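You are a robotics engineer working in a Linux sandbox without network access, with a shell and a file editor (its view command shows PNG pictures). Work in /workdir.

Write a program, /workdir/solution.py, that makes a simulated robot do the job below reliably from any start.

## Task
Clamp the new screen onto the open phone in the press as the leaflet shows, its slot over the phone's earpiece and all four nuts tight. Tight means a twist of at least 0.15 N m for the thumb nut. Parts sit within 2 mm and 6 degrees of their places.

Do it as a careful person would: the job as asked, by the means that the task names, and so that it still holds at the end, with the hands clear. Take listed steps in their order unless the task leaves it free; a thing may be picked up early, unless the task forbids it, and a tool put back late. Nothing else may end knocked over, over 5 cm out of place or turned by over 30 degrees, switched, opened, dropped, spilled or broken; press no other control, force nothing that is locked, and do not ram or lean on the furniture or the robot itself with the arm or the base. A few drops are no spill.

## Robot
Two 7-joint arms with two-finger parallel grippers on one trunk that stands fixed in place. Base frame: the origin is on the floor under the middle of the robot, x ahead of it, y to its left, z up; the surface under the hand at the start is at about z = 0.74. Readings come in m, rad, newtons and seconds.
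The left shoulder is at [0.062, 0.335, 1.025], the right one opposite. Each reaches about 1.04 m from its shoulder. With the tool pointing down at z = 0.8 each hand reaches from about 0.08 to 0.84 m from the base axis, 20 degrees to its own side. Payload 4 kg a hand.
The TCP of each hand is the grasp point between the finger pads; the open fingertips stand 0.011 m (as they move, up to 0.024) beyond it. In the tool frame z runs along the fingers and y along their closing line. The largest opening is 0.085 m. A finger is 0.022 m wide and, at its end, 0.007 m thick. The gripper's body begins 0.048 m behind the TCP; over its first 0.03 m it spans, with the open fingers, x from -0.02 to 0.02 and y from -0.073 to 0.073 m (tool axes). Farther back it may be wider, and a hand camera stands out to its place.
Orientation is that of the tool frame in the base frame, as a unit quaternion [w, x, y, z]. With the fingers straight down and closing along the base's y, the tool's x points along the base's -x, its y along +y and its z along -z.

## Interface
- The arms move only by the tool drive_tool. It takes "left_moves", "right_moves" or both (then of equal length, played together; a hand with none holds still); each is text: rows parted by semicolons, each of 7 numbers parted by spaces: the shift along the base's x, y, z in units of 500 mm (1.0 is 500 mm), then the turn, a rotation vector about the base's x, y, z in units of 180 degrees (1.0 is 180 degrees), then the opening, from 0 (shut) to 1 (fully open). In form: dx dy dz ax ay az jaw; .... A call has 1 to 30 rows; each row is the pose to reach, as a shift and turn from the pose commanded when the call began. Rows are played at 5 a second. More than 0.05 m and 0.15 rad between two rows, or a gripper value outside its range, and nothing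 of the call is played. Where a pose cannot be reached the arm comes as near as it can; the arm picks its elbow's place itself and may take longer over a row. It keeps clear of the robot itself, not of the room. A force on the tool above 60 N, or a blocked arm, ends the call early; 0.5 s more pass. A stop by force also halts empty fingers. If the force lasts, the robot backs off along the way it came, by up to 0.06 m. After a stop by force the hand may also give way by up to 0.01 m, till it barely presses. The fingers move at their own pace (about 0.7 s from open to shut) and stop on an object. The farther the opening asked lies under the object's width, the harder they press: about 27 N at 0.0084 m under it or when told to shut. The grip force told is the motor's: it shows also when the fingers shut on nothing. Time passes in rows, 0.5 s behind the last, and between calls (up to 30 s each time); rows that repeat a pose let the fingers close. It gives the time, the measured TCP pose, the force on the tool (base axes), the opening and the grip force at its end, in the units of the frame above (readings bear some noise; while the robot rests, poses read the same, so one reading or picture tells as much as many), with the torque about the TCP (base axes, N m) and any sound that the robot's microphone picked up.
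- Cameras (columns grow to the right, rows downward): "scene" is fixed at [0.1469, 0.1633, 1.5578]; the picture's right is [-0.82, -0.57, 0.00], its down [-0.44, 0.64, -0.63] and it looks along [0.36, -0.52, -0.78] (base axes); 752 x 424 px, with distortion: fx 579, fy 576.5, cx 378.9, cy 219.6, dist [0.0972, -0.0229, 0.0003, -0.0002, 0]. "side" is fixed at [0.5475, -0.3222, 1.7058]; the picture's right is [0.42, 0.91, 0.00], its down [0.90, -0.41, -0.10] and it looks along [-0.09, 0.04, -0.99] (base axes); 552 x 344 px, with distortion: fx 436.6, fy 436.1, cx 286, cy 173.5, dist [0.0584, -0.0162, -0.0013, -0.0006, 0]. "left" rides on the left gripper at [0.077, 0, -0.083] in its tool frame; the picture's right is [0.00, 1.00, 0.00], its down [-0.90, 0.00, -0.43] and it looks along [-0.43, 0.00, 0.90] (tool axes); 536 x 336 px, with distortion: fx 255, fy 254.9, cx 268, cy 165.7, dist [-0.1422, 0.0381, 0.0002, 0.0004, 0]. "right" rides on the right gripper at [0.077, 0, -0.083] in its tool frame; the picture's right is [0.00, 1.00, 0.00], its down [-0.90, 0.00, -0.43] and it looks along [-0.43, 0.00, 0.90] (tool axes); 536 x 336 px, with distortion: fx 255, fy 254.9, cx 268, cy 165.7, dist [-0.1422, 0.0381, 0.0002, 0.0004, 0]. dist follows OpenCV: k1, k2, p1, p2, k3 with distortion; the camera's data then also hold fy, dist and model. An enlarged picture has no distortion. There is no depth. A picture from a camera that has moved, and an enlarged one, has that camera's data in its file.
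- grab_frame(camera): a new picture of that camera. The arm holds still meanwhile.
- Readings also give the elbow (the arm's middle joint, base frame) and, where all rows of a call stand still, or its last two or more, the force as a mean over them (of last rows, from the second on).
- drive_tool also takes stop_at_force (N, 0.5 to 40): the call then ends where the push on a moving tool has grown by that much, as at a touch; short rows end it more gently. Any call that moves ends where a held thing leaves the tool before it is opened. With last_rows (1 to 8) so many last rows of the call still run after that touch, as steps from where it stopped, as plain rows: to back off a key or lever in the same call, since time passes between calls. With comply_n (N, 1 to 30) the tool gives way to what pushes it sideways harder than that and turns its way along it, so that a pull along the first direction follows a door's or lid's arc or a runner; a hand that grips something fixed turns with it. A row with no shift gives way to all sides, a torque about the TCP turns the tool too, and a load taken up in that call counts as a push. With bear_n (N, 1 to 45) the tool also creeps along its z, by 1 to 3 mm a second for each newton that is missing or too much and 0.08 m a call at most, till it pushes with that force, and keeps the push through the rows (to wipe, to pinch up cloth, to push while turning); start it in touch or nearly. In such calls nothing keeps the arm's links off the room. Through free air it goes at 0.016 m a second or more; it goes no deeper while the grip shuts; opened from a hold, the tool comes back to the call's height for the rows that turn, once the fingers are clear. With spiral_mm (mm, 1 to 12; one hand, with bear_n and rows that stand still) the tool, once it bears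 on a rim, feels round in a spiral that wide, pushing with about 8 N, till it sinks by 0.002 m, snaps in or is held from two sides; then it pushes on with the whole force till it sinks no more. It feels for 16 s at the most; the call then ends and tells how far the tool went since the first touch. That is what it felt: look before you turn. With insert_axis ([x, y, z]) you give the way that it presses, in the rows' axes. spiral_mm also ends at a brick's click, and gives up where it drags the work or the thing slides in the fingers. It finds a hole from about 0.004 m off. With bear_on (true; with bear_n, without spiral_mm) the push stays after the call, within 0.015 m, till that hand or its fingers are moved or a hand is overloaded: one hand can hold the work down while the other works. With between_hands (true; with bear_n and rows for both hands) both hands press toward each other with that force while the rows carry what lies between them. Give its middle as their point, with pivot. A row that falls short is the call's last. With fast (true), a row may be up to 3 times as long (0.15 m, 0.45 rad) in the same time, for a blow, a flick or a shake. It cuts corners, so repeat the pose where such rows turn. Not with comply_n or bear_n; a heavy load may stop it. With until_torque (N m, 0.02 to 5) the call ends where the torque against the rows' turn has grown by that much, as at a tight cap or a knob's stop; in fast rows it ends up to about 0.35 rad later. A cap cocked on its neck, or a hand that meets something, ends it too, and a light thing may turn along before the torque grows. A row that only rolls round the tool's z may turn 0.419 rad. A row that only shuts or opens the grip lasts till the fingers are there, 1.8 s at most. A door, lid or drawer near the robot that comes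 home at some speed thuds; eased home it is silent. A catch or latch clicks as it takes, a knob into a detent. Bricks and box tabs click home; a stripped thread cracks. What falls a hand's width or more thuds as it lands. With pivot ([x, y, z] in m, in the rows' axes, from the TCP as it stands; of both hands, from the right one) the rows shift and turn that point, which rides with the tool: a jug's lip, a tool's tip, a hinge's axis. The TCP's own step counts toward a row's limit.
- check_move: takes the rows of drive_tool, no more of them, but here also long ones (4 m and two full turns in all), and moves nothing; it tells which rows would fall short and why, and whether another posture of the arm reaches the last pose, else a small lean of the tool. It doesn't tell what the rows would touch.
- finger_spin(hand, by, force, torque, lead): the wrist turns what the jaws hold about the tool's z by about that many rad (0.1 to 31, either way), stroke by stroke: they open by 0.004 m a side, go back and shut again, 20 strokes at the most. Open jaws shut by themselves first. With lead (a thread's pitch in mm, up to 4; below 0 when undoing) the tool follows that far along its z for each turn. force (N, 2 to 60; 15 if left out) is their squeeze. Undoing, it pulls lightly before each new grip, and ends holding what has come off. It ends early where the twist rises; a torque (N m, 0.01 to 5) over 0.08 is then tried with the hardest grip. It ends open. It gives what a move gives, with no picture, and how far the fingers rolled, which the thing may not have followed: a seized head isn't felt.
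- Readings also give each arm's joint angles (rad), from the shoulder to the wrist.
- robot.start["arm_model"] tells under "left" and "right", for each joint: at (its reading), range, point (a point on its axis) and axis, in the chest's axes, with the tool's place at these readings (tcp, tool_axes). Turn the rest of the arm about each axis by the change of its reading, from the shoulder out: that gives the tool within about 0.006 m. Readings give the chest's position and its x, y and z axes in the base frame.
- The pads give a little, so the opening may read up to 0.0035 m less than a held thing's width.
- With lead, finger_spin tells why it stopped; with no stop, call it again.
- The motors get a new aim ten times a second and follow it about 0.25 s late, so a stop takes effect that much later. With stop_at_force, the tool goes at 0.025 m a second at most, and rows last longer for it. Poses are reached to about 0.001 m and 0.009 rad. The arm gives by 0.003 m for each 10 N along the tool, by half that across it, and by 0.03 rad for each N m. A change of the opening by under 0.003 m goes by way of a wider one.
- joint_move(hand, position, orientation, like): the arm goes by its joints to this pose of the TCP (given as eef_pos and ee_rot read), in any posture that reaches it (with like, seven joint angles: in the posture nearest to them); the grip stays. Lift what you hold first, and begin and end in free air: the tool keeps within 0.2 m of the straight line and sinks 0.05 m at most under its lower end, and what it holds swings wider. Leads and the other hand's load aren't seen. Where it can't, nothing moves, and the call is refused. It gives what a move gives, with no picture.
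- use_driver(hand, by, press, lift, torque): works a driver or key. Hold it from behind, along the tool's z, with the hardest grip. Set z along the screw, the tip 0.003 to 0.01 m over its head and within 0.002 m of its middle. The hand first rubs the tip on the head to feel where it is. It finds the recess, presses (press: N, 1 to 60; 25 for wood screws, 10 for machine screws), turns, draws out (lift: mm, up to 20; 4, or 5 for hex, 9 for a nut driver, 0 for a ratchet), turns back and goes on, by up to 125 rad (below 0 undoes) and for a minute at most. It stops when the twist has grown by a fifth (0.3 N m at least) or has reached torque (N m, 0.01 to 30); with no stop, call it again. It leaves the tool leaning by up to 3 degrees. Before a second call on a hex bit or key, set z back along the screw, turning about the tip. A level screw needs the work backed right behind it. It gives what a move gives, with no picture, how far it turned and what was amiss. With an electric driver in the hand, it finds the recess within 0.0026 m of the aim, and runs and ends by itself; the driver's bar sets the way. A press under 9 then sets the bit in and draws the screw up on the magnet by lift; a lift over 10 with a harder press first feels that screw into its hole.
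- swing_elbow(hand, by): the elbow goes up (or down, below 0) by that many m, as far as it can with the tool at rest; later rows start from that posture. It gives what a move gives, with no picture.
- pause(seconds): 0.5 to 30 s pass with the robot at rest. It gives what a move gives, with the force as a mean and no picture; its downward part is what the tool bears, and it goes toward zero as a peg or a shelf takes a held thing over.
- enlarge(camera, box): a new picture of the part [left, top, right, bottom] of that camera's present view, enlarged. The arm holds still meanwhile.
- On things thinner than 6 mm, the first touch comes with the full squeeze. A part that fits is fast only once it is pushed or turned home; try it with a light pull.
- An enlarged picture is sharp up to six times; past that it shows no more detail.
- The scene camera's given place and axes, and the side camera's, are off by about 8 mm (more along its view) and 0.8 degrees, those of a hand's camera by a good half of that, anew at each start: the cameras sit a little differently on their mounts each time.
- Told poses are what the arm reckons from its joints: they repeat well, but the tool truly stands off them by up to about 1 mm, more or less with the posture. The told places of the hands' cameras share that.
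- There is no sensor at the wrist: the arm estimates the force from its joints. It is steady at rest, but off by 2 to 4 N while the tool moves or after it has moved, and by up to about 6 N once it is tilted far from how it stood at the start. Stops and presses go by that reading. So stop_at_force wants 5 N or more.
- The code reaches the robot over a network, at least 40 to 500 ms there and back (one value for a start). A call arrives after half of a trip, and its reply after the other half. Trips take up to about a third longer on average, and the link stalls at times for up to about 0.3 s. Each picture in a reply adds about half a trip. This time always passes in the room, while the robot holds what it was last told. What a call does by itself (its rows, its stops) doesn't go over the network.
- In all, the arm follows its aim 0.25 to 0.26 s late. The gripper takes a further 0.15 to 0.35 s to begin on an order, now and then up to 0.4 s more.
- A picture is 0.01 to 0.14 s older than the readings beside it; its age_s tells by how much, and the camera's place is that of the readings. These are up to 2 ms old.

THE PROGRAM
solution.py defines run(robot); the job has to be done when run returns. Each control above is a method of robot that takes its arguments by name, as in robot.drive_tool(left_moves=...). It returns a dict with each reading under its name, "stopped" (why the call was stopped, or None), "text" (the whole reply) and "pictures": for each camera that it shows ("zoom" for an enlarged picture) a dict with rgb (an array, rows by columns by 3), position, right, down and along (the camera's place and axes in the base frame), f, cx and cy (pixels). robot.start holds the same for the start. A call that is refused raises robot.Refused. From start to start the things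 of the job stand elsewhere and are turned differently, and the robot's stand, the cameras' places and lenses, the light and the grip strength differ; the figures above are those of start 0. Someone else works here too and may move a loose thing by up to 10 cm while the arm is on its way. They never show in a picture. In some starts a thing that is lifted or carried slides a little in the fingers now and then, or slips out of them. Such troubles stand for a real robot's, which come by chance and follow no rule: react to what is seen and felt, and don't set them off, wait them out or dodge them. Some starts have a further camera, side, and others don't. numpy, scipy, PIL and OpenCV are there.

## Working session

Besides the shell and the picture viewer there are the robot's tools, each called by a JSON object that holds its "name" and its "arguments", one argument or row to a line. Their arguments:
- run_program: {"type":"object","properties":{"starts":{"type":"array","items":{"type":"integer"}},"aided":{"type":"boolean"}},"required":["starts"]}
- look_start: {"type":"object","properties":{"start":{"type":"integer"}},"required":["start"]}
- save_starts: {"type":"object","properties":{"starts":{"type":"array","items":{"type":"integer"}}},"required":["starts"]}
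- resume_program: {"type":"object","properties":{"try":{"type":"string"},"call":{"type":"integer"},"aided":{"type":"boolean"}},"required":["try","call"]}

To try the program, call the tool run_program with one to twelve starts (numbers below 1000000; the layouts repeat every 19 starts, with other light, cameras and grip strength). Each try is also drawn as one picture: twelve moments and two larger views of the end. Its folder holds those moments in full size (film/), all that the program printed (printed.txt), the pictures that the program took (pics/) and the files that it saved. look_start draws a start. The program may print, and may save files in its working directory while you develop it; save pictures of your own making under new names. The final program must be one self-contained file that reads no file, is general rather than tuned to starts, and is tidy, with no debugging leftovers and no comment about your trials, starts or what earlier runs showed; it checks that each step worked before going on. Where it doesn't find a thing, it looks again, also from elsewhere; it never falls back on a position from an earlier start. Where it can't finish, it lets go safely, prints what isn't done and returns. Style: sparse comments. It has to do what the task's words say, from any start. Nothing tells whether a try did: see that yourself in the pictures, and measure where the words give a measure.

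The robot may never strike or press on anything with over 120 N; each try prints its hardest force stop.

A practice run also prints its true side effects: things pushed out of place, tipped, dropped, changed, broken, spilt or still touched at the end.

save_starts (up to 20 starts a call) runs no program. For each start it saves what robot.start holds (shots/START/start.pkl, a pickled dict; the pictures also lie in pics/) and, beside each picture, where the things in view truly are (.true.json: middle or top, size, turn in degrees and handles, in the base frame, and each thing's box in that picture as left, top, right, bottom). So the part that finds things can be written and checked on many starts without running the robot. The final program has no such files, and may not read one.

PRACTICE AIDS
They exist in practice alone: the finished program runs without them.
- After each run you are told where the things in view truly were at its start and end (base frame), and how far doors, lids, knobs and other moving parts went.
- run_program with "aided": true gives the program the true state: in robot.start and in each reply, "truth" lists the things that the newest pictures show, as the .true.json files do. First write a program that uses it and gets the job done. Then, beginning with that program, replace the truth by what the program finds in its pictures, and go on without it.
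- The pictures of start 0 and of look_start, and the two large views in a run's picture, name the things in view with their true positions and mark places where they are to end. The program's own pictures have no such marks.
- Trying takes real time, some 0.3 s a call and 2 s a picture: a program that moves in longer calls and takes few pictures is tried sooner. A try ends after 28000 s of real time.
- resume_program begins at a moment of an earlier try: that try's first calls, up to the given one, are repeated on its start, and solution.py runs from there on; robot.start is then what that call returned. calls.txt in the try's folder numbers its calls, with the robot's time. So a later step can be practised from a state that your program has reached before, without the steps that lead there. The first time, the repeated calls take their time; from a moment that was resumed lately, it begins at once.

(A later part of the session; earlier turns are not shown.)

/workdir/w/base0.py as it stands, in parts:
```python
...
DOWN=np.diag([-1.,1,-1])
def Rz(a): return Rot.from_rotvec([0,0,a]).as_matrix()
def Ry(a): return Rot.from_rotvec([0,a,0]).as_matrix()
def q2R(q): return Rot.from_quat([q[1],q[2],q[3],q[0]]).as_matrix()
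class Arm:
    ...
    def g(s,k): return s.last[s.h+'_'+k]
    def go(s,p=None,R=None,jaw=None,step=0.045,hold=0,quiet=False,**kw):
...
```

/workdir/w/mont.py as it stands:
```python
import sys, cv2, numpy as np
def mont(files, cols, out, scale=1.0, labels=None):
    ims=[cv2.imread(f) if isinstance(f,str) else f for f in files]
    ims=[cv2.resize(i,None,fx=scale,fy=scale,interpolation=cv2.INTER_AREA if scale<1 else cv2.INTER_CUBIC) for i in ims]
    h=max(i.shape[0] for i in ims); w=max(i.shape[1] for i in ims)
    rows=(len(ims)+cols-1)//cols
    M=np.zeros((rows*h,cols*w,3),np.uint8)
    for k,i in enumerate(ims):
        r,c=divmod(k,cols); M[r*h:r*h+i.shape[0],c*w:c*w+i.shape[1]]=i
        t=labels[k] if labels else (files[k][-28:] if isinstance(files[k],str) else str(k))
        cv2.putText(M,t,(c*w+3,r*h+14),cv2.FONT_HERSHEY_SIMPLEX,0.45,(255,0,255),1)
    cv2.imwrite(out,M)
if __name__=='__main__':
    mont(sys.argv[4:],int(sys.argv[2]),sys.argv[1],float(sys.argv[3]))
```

View /workdir/w/a.png

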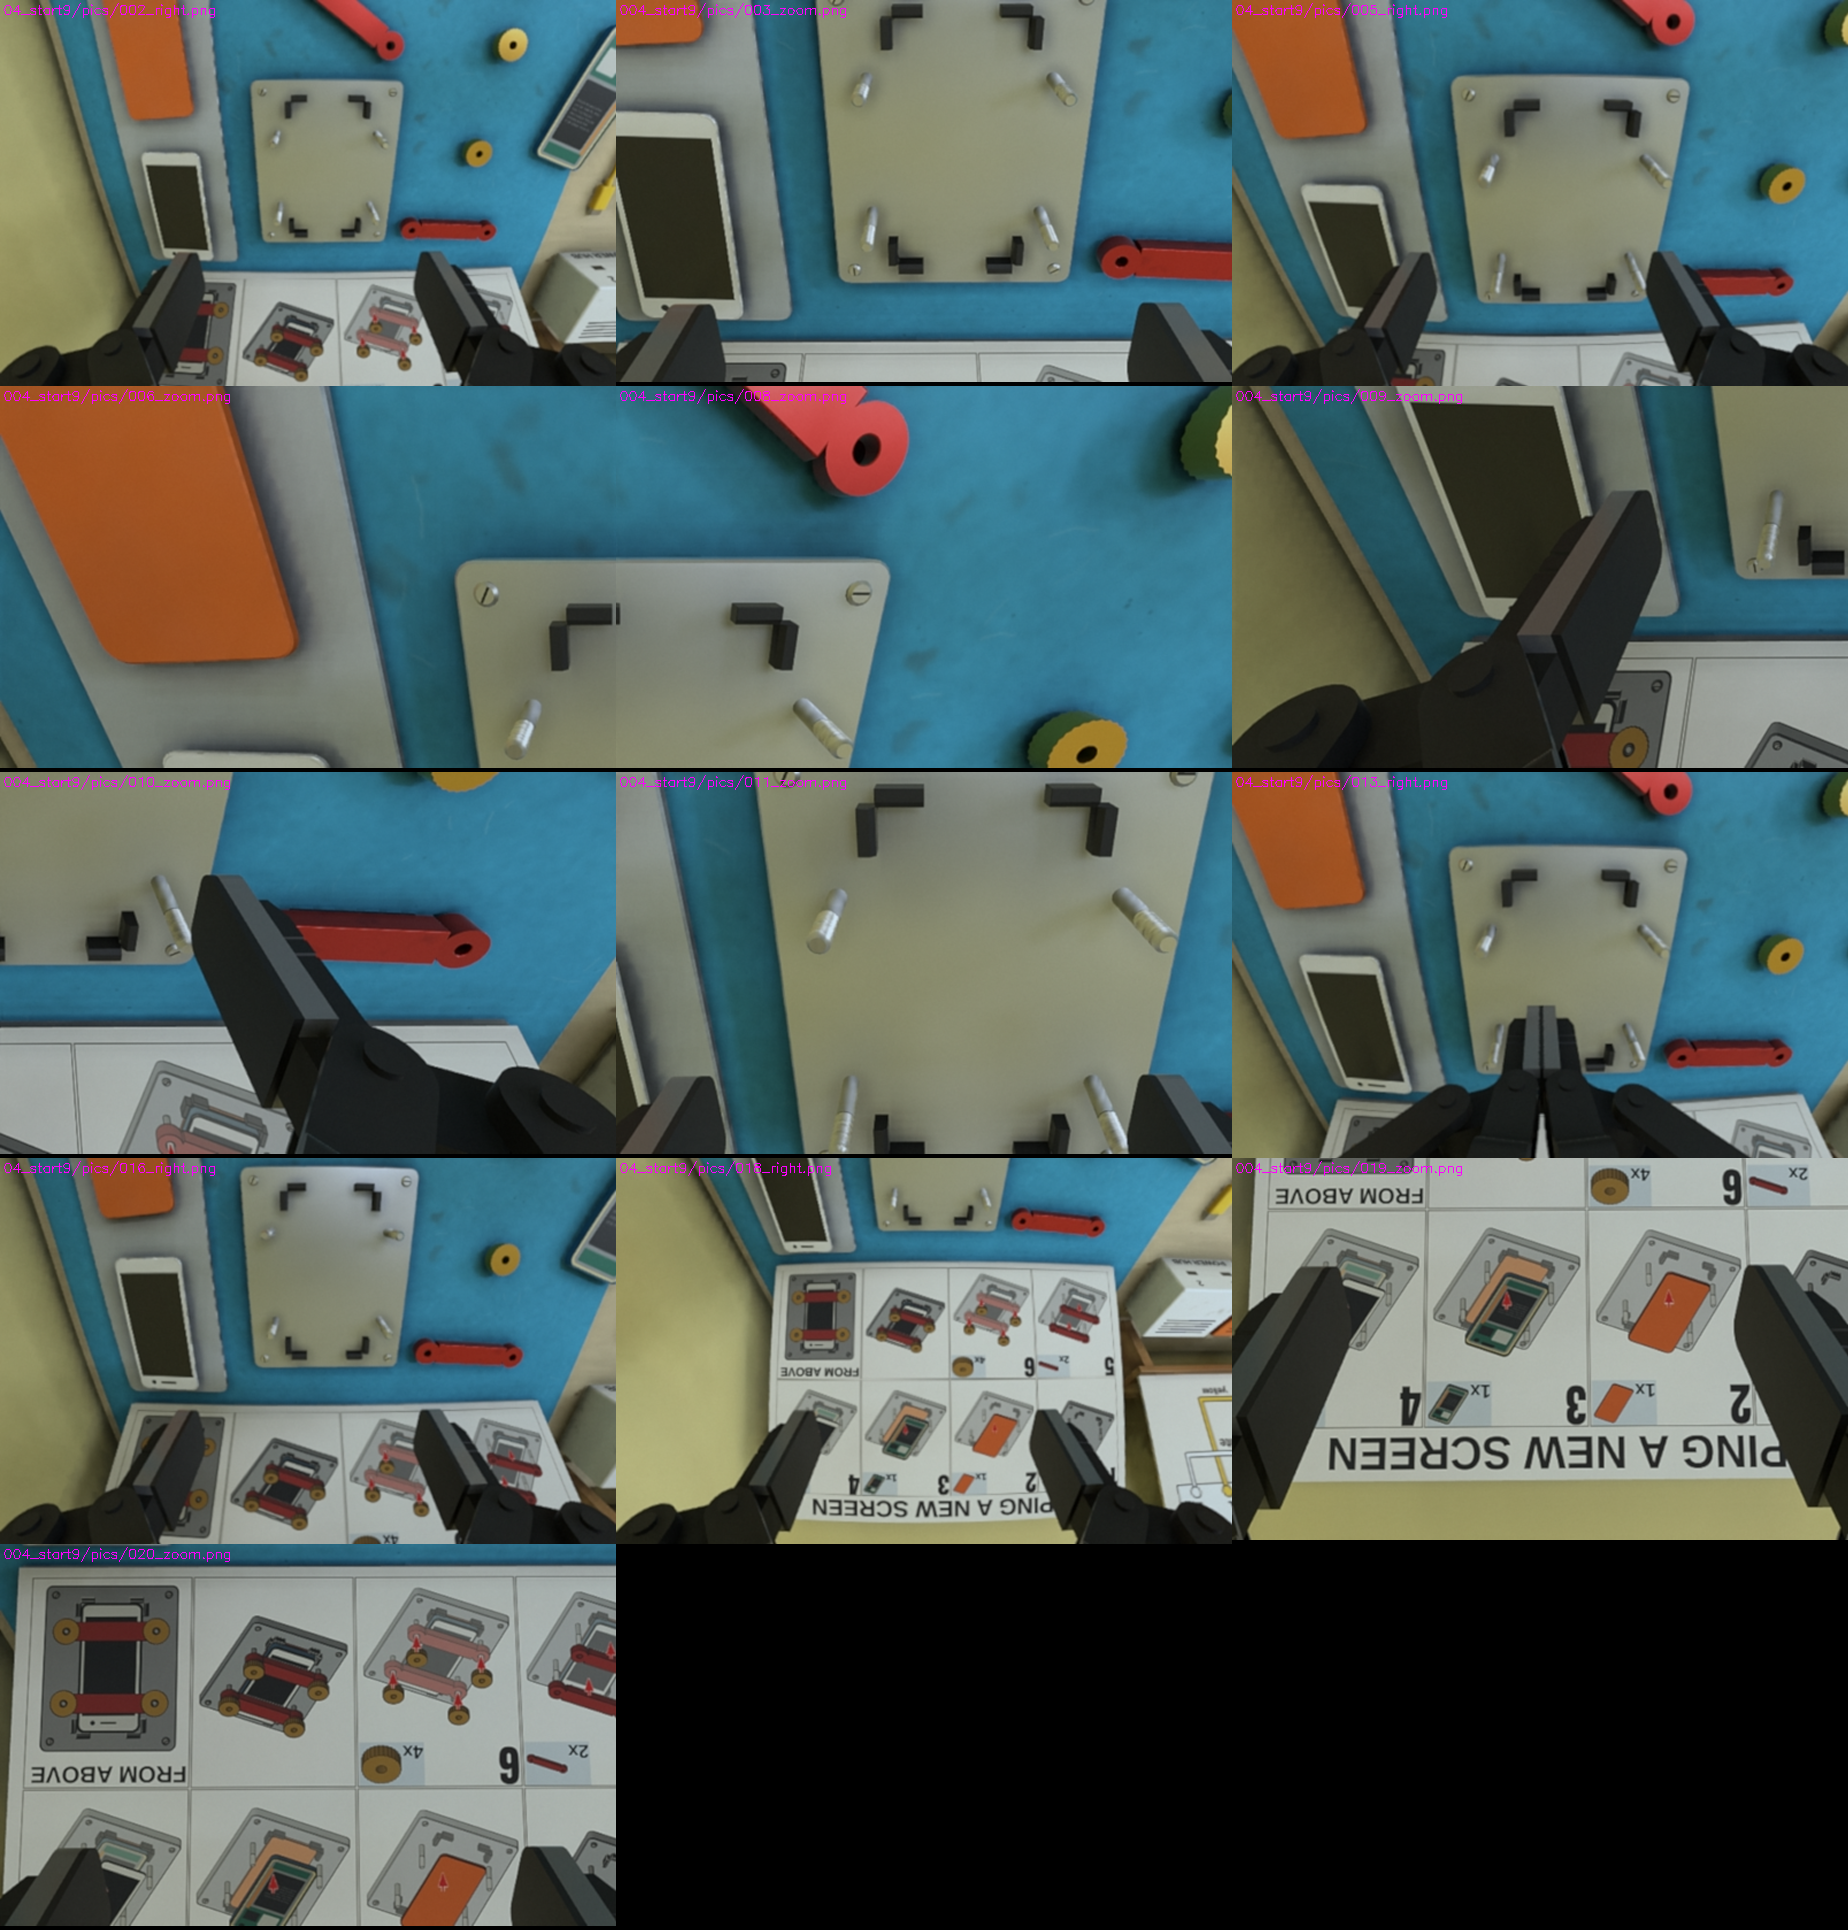

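```bash
cd /workdir; for f in 002_right 003_zoom 006_zoom 008_zoom; do cat runs/004_start9/pics/$f.json; echo; done
cat w/base0.py > solution.py; cat >> solution.py <<'EOF'
shots=[]
def zoom_at(robot,a,P,half,tag):
    # enlarge around the world point P
    p=np.array(a.g('eef_pos')); R=q2R(a.g('ee_rot'))
    c=p+R@[0.077,0,-0.083]; ax=np.array([[0,1,0],[-0.902,0,-0.431],[-0.431,0,0.902]])@R.T
    v=ax@(np.array(P)-c); x,y=v[0]/v[2],v[1]/v[2]; r2=x*x+y*y; k=1-0.1422*r2+0.0381*r2*r2
    u,w=268+255*x*k,165.7+255*y*k; hw=half; hh=half*336/536
    u=np.clip(u,hw,536-hw); w=np.clip(w,hh,336-hh)
    r=robot.enlarge(camera='right',box=[int(u-hw),int(w-hh),int(u+hw),int(w+hh)])
    shots.append((tag,dict(r['pictures']['zoom']),dict(a.last)))
def frame(robot,a,tag):
    r=robot.grab_frame(camera='right'); shots.append((tag,dict(r['pictures']['right']),dict(a.last)))
def run(robot):
    a=Arm(robot,'right')
    C=np.array([0.562,-0.30,0.754])
    a.go([0.56,-0.30,0.90],Rz(0.3)@DOWN)
    for yaw in (0.3,np.pi/2,np.pi,1.5*np.pi):
        a.go([0.562,-0.30,0.84],Rz(yaw)@DOWN,hold=2)
        frame(robot,a,'press'); zoom_at(robot,a,C,190,'press')
        for sx in (-1,1):
            for sy in (-1,1):
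                zoom_at(robot,a,C+[sx*0.055,sy*0.04,0.01],70,'corner')
    # low oblique view: camera far side, hand leaning
    a.go([0.54,-0.29,0.83],Rz(1.5*np.pi)@Ry(-0.45)@DOWN,hold=2)
    frame(robot,a,'obl')
    for sx in (-1,1):
        zoom_at(robot,a,C+[sx*0.04,0.04,0.02],50,'stud')
    a.go([0.55,-0.17,0.86],Rz(np.pi)@DOWN,hold=2)
    a.go([0.55,-0.165,0.80],Rz(np.pi)@DOWN,hold=2)
    frame(robot,a,'nut'); zoom_at(robot,a,[0.553,-0.165,0.75],45,'nut'); zoom_at(robot,a,[0.637,-0.174,0.75],150,'bar')
    zoom_at(robot,a,[0.635,-0.215,0.75],50,'bar')
    a.go([0.505,-0.057,0.81],Rz(np.radians(162))@DOWN,hold=2)
    frame(robot,a,'phone'); zoom_at(robot,a,[0.505,-0.057,0.75],170,'phone')
    zoom_at(robot,a,[0.505-0.045*0.95,-0.057+0.045*0.31,0.75],80,'phone');zoom_at(robot,a,[0.505+0.045*0.95,-0.057-0.045*0.31,0.75],80,'phone')
    a.go([0.505,-0.057,0.88],Rz(np.radians(162))@DOWN)
    a.go([0.6,-0.44,0.88],Rz(np.pi)@DOWN)
    a.go([0.59,-0.447,0.81],Rz(np.pi)@DOWN,hold=2)
    frame(robot,a,'screen'); zoom_at(robot,a,[0.611,-0.447,0.755],170,'screen'); zoom_at(robot,a,[0.655,-0.447,0.755],90,'screen')
    a.go([0.53,-0.44,0.82],Rz(1.5*np.pi)@Ry(-0.4)@DOWN,hold=2)
    frame(robot,a,'mat'); zoom_at(robot,a,[0.611,-0.447,0.755],110,'screen'); zoom_at(robot,a,[0.459,-0.447,0.755],110,'pad')
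    pickle.dump(shots,open('shots.pkl','wb'))
EOF
```

```text
{"position": [0.4736, -0.3204, 1.0025], "right": [0.0005, 1.0, 0.0018], "down": [0.9017, -0.0013, 0.4324], "along": [0.4324, 0.0014, -0.9017], "f": 255.0, "cx": 268.0, "cy": 165.7, "fy": 254.9, "dist": [-0.1422, 0.0381, 0.0002, 0.0004, 0], "model": "radial", "age_s": 0.042}
{"position": [0.4736, -0.3204, 1.0026], "right": [0.0005, 1.0, 0.0018], "down": [0.9017, -0.0013, 0.4325], "along": [0.4325, 0.0014, -0.9017], "f": 475.9, "cx": 268.1, "cy": 161.3, "age_s": 0.022}
{"position": [0.4829, -0.3208, 0.9126], "right": [0.0002, 1.0, 0.002], "down": [0.9015, -0.001, 0.4327], "along": [0.4327, 0.0017, -0.9015], "f": 436.5, "cx": 532.5, "cy": 327.3, "age_s": 0.024}
{"position": [0.4828, -0.3208, 0.9126], "right": [0.0002, 1.0, 0.002], "down": [0.9015, -0.0011, 0.4328], "along": [0.4328, 0.0017, -0.9015], "f": 437.3, "cx": 3.6, "cy": 327.3, "age_s": 0.047}
```

{"name": "run_program", "arguments": {
  "starts": [9]
}}

```text
start 9: the program ran to its end; ended at 35 s after 54 calls; force stops 0; side effects: none; picture: runs/005_start9/film.png
truly, at the start (base frame, m): press pad middle [0.459, -0.447, 0.755], turned -88.0 degrees; open phone middle [0.505, -0.057, 0.746], turned 72.0 degrees; new screen middle [0.611, -0.447, 0.754], turned -92.0 degrees; pressure bar middle [0.637, -0.174, 0.748], turned 87.0 degrees; pressure bar middle [0.441, -0.291, 0.748], turned -126.0 degrees; thumb nut middle [0.46, -0.156, 0.749], turned 69.0 degrees; thumb nut middle [0.4, -0.145, 0.749], turned -169.0 degrees; thumb nut middle [0.368, -0.353, 0.747], turned -16.0 degrees; thumb nut middle [0.553, -0.165, 0.749], turned 174.0 degrees; yellow patch lead middle [0.488, 0.025, 0.742]; white patch lead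 middle [0.489, 0.133, 0.742]; yellow usb plug middle [0.607, 0.003, 0.744], turned -90.0 degrees; long parts mat middle [0.535, -0.447, 0.747], turned -90.0 degrees; yellow barrel plug middle [0.608, 0.047, 0.745], turned -90.0 degrees; white usb plug middle [0.607, 0.111, 0.744], turned -90.0 degrees; blue patch lead middle [0.488, 0.241, 0.743]
truly, at the end (base frame, m): press pad middle [0.459, -0.447, 0.755], turned -88.0 degrees; open phone middle [0.505, -0.057, 0.746], turned 72.0 degrees; new screen middle [0.611, -0.447, 0.754], turned -92.0 degrees; pressure bar middle [0.637, -0.174, 0.748], turned 87.0 degrees; pressure bar middle [0.441, -0.291, 0.748], turned -126.0 degrees; thumb nut middle [0.46, -0.156, 0.749], turned 69.0 degrees; thumb nut middle [0.4, -0.145, 0.749], turned -169.0 degrees; thumb nut middle [0.368, -0.353, 0.747], turned -16.0 degrees; thumb nut middle [0.553, -0.165, 0.749], turned 174.0 degrees; long parts mat middle [0.535, -0.447, 0.747], turned -90.0 degrees; leaflet middle [0.791, -0.29, 0.875], turned -90.0 degrees; yellow patch lead middle [0.488, 0.025, 0.742]; white patch lead middle [0.489, 0.133, 0.742]; yellow usb plug middle [0.607, 0.003, 0.744], turned -90.0 degrees; yellow barrel plug middle [0.608, 0.047, 0.745], turned -90.0 degrees; white usb plug middle [0.607, 0.111, 0.744], turned -90.0 degrees
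-2.882] el [0.323, -0.3161, 1.3529] None
t 7.2 err [-0.1 -0.2  0.1] [-0.0028  0.      0.    ] pos [0.5619, -0.3002, 0.8401] F [-0.2, 0.4, -1.4] op 0.0851 0.1 q [-0.126, 0.702, -0.298, 1.592, 0.251, 0.887, -1.836] el [0.3268, -0.3699, 1.347] None
t 11.1 err [-0.1  0.   0.3] [-0.    -0.002 -0.004] pos [0.5619, -0.3, 0.8403] F [-0.5, 0.0, 0.1] op 0.0851 0.0 q [-0.356, 0.801, -0.709, 1.583, 0.595, 0.983, -0.545] el [0.3381, -0.4409, 1.3209] None
t 15.4 err [0. 0. 0.] [-0.0156 -0.0269 -0.1217] pos [0.5648, -0.2926, 0.8516] F [-0.8, -0.9, -0.1] op 0.0851 0.1 q [-0.454, 0.888, -0.981, 1.58, 0.833, 1.112, 0.71] el [0.3472, -0.479, 1.294] stopped in row 13 (right hand): the arm was blocked (upper arm on something outside); the commanded pose is now the measured one
t 17.7 err [ 0.1 -0.2 -0.1] [-0.0148 -0.08   -0.1022] pos [0.5401, -0.2902, 0.8299] F [0.5, -0.2, 3.2] op 0.0851 0.1 q [-0.059, 0.89, -0.726, 1.607, 1.012, 1.3, 0.386] el [0.3831, -0.356, 1.2929] None
t 21.3 err [-0.1  0.   0.2] [-0.03    0.012  -0.1241] pos [0.5499, -0.17, 0.8602] F [0.4, 0.1, -1.2] op 0.0851 0.0 q [-0.017, 0.775, -0.607, 1.487, 0.497, 1.061, -0.836] el [0.352, -0.3419, 1.328] None
t 22.7 err [-0.3 -0.1  0.2] [-0.03    0.012  -0.1221] pos [0.5497, -0.1651, 0.8002] F [-0.9, 0.8, 1.2] op 0.0851 0.0 q [0.005, 0.867, -0.578, 1.534, 0.569, 0.941, -0.901] el [0.3781, -0.3351, 1.3001] None
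t 24.6 err [-0.2  0.3  0.3] [-0.0189  0.0212 -0.1214] pos [0.5048, -0.0567, 0.8103] F [-0.1, 1.9, 0.1] op 0.0851 0.0 q [0.274, 0.838, -0.485, 1.501, 0.443, 0.946, -1.332] el [0.3609, -0.2521, 1.309] None
t 26.1 err [-0.1  0.   0.1] [-0.0189  0.0212 -0.1214] pos [0.5049, -0.057, 0.8801] F [0.1, 0.5, 1.4] op 0.0851 0.1 q [0.248, 0.744, -0.539, 1.433, 0.4, 1.105, -1.297] el [0.3361, -0.267, 1.3371] None
t 28.4 err [ 0.  -0.4  0.2] [-0.024   0.018  -0.1221] pos [0.6, -0.4404, 0.8802] F [0.5, 0.7, -0.4] op 0.0851 0.0 q [-0.51, 0.817, -0.62, 1.326, 0.503, 1.171, -0.286] el [0.3221, -0.4841, 1.316] None
t 30.8 err [0. 0. 0.] [-0.042  -0.008  -0.1081] pos [0.5969, -0.4418, 0.8229] F [0.4, -1.4, 0.0] op 0.0851 0.0 q [-0.459, 0.845, -0.499, 1.436, 0.499, 0.976, -0.288] el [0.3381, -0.4738, 1.3059] stopped in row 4 (right hand): the arm was blocked (upper arm on something outside); the commanded pose is now the measured one
t 34.4 err [0.3 0.2 0.2] [ 0.0066 -0.0832 -0.0827] pos [0.5303, -0.4398, 0.8202] F [-1.3, 0.1, 1.9] op 0.0851 0.0 q [-0.38, 0.78, -0.623, 1.785, 1.049, 1.004, 0.637] el [0.3302, -0.445, 1.326] None
```

```bash
cd /workdir; ls runs/005_start9/; python3 - <<'EOF'
import pickle,sys
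sys.path.insert(0,'w')
from mont import mont
S=pickle.load(open('runs/005_start9/shots.pkl','rb'))
print([(i,s[0]) for i,s in enumerate(S)])
idx=[13,14,25,26,28,30,32,33,34,37,39,40]
mont([S[i][1]['rgb'][:,:,::-1] for i in idx],3,'w/a.png',1.15,[str(i) for i in idx])
EOF
```

```text
calls.txt
film
film.png
pics
printed.txt
shots.pkl
solution.py
[(0, 'press'), (1, 'press'), (2, 'corner'), (3, 'corner'), (4, 'corner'), (5, 'corner'), (6, 'press'), (7, 'press'), (8, 'corner'), (9, 'corner'), (10, 'corner'), (11, 'corner'), (12, 'press'), (13, 'press'), (14, 'corner'), (15, 'corner'), (16, 'corner'), (17, 'corner'), (18, 'press'), (19, 'press'), (20, 'corner'), (21, 'corner'), (22, 'corner'), (23, 'corner'), (24, 'obl'), (25, 'stud'), (26, 'stud'), (27, 'nut'), (28, 'nut'), (29, 'bar'), (30, 'bar'), (31, 'phone'), (32, 'phone'), (33, 'phone'), (34, 'phone'), (35, 'screen'), (36, 'screen'), (37, 'screen'), (38, 'mat'), (39, 'screen'), (40, 'pad')]
```

View /workdir/w/a.png

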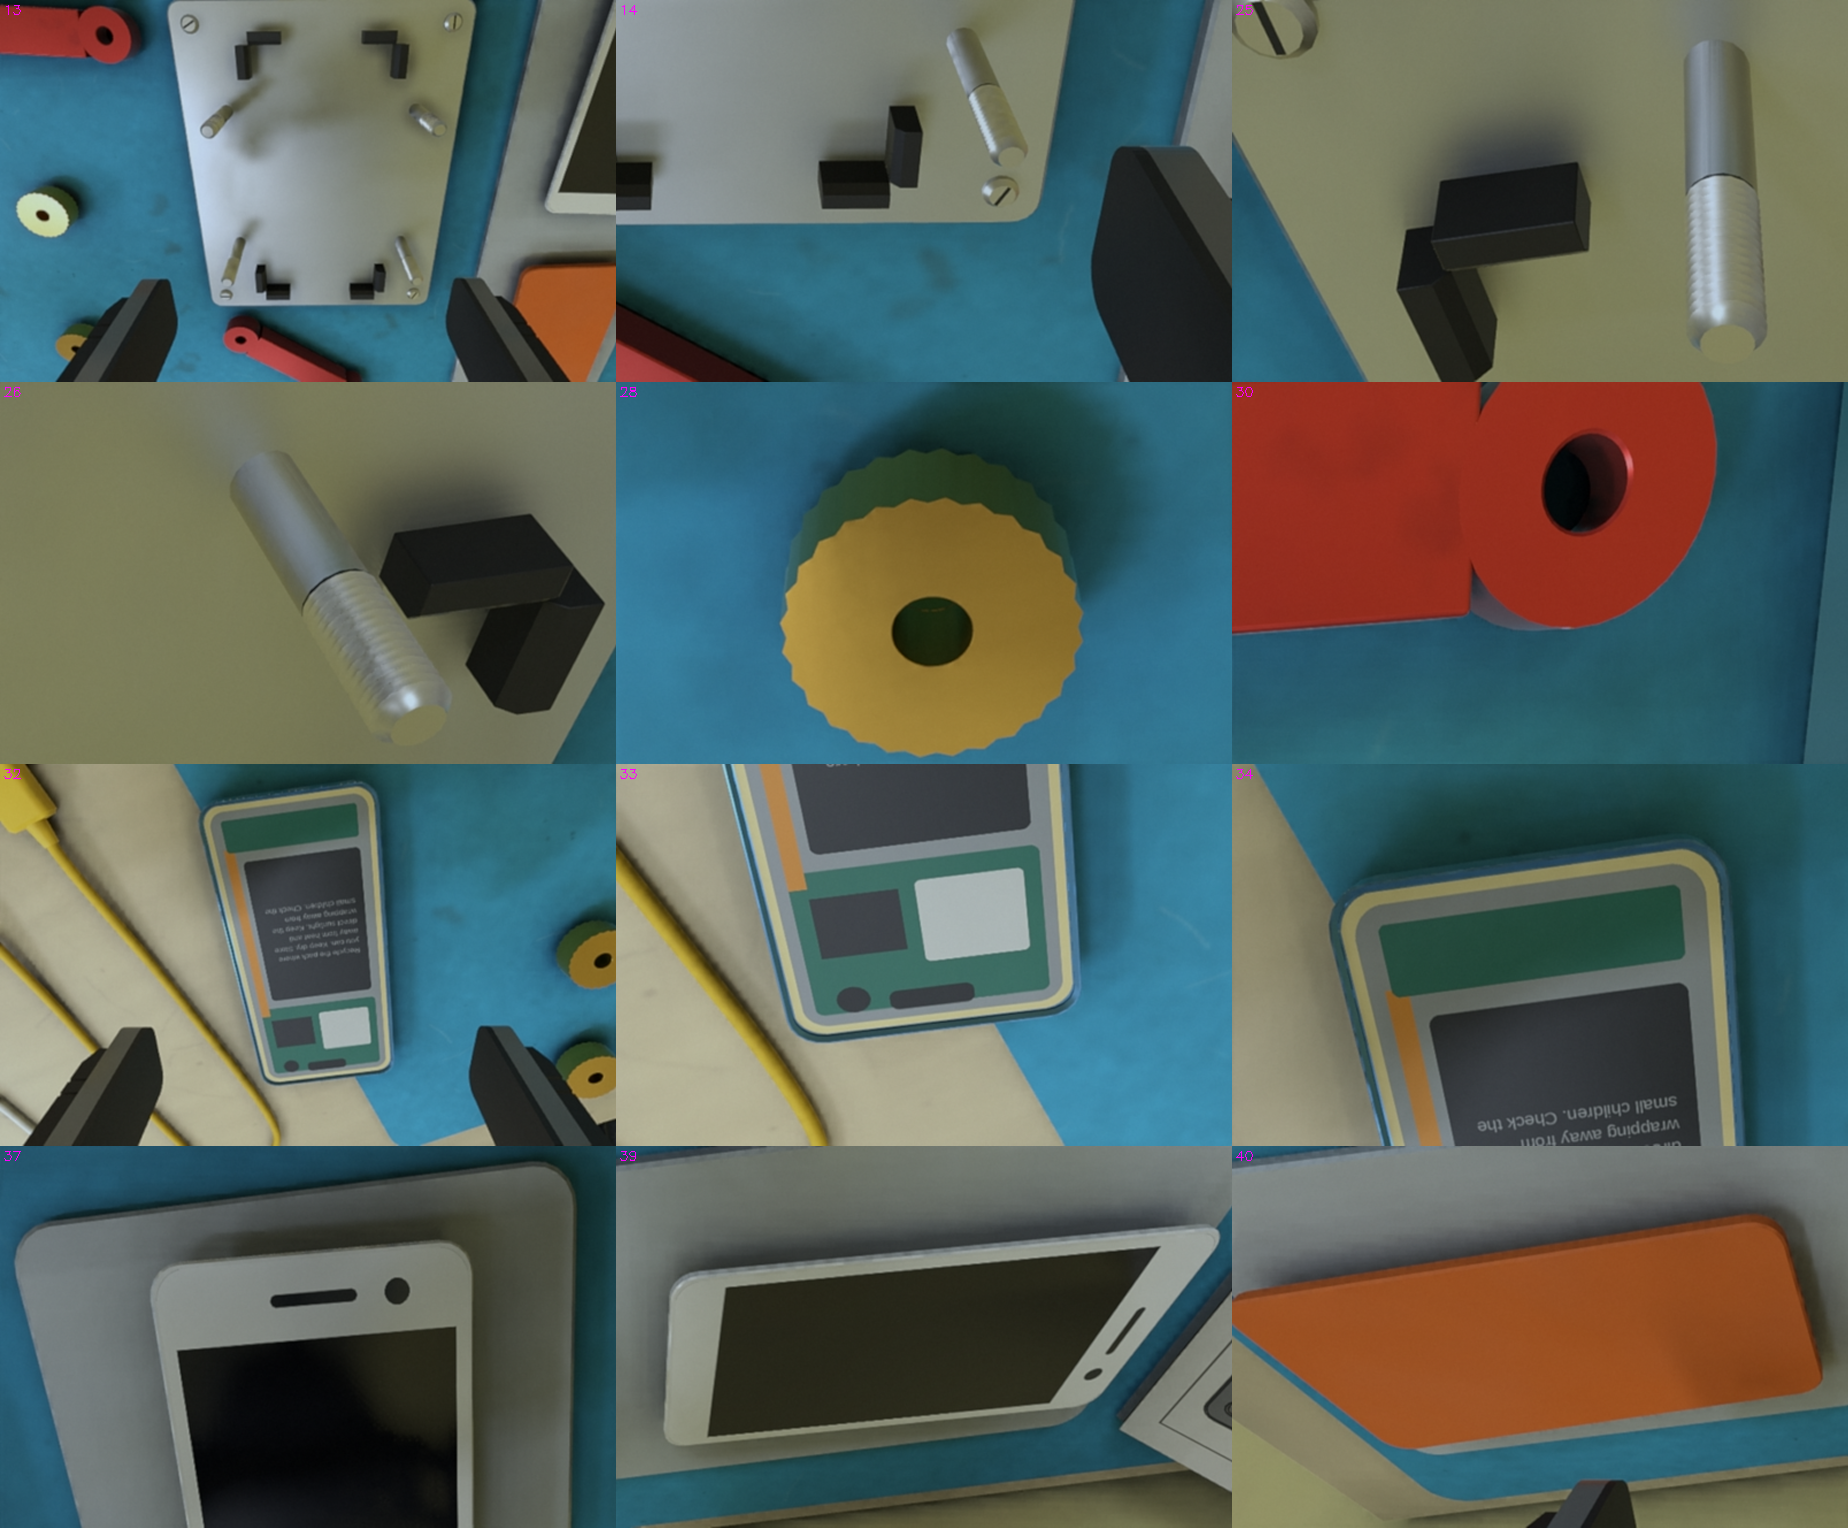

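```bash
cd /workdir; cat > w/vis0.py <<'EOF'
import numpy as np, cv2
from scipy.spatial.transform import Rotation as Rot
from scipy.ndimage import map_coordinates
from scipy.optimize import least_squares
np.set_printoptions(precision=4,suppress=True,linewidth=200)
def rot(v): return cv2.Rodrigues(np.asarray(v,float))[0]
def Rz(a): return rot([0,0,a])
class View:
    def __init__(s,pic,corr=np.zeros(6),half=0.0):
        s.rgb=pic['rgb']; s.img=cv2.GaussianBlur(s.rgb.astype(np.float32),(0,0),0.7)
        A=np.array([pic['right'],pic['down'],pic['along']],float).T
        U,_,Vt=np.linalg.svd(A); s.R0=U@Vt; s.p0=np.array(pic['position'],float)
        s.f=np.array([pic['f'],pic.get('fy',pic['f'])]); s.c=np.array([pic['cx'],pic['cy']])-half
        s.dist=np.array(pic.get('dist',np.zeros(5)),float); s.set(corr)
    def set(s,corr):
        s.R=s.R0@rot(corr[3:]); s.p=s.p0+s.R0@corr[:3]
    def project(s,P):
        v=(np.asarray(P)-s.p)@s.R; z=np.maximum(v[...,2],1e-3); x=v[...,0]/z; y=v[...,1]/z
        k1,k2,p1,p2,_=s.dist; r2=np.minimum(x*x+y*y,3.); k=1+k1*r2+k2*r2*r2
        return np.stack([x*k+2*p1*x*y+p2*(r2+2*x*x),y*k+p1*(r2+2*y*y)+2*p2*x*y],-1)*s.f+s.c
    def ray(s,uv):
        K=np.array([[s.f[0],0,s.c[0]],[0,s.f[1],s.c[1]],[0,0,1]])
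        n=cv2.undistortPointsIter(np.array(uv,float).reshape(-1,1,2),K,s.dist,None,None,(1,30,0)).reshape(-1,2)
        return np.c_[n,np.ones(len(n))]@s.R.T
    def onz(s,uv,z):
        d=s.ray(uv); return s.p+d*((z-s.p[2])/d[:,2])[:,None]
    def top(s,c,yaw,z,size,res):
        nx,ny=int(size[0]/res),int(size[1]/res)
        X,Y=np.meshgrid((np.arange(nx)-(nx-1)/2)*res,-(np.arange(ny)-(ny-1)/2)*res)
        P=np.stack([X,Y,0*X],-1)@Rz(yaw).T+[c[0],c[1],z]
        uv=s.project(P).astype(np.float32)
        return cv2.remap(s.rgb,uv[...,0],uv[...,1],cv2.INTER_CUBIC)
def grid(im,res,step=0.01):
    im=np.ascontiguousarray(im[:,:,::-1]); h,w=im.shape[:2]
    for k in range(-20,21):
        x=int(round((w-1)/2+k*step/res)); y=int(round((h-1)/2-k*step/res))
        if 0<=x<w: cv2.line(im,(x,0),(x,6),(255,255,255),1); cv2.putText(im,str(int(round(k*step*1000))),(x-8,18),0,0.35,(255,255,255),1)
        if 0<=y<h: cv2.line(im,(0,y),(6,y),(255,255,255),1); cv2.putText(im,str(int(round(k*step*1000))),(8,y+4),0,0.35,(255,255,255),1)
        for j in range(-20,21):
            yy=int(round((h-1)/2-j*step/res))
            if 0<=x<w and 0<=yy<h: cv2.circle(im,(x,yy),1,(255,0,255),-1)
    return im
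EOF
python3 - <<'EOF'
import pickle,sys
sys.path.insert(0,'w')
from mont import mont
from vis0 import *
S=pickle.load(open('runs/005_start9/shots.pkl','rb'))
ims=[grid(View(S[i][1]).top([0.568,-0.303],0,0.754,(0.2,0.16),0.00025),0.00025) for i in (1,7,13,19)]
mont(ims,2,'w/a.png',1,list('abcd'))
EOF
```

```text
(no output)
```

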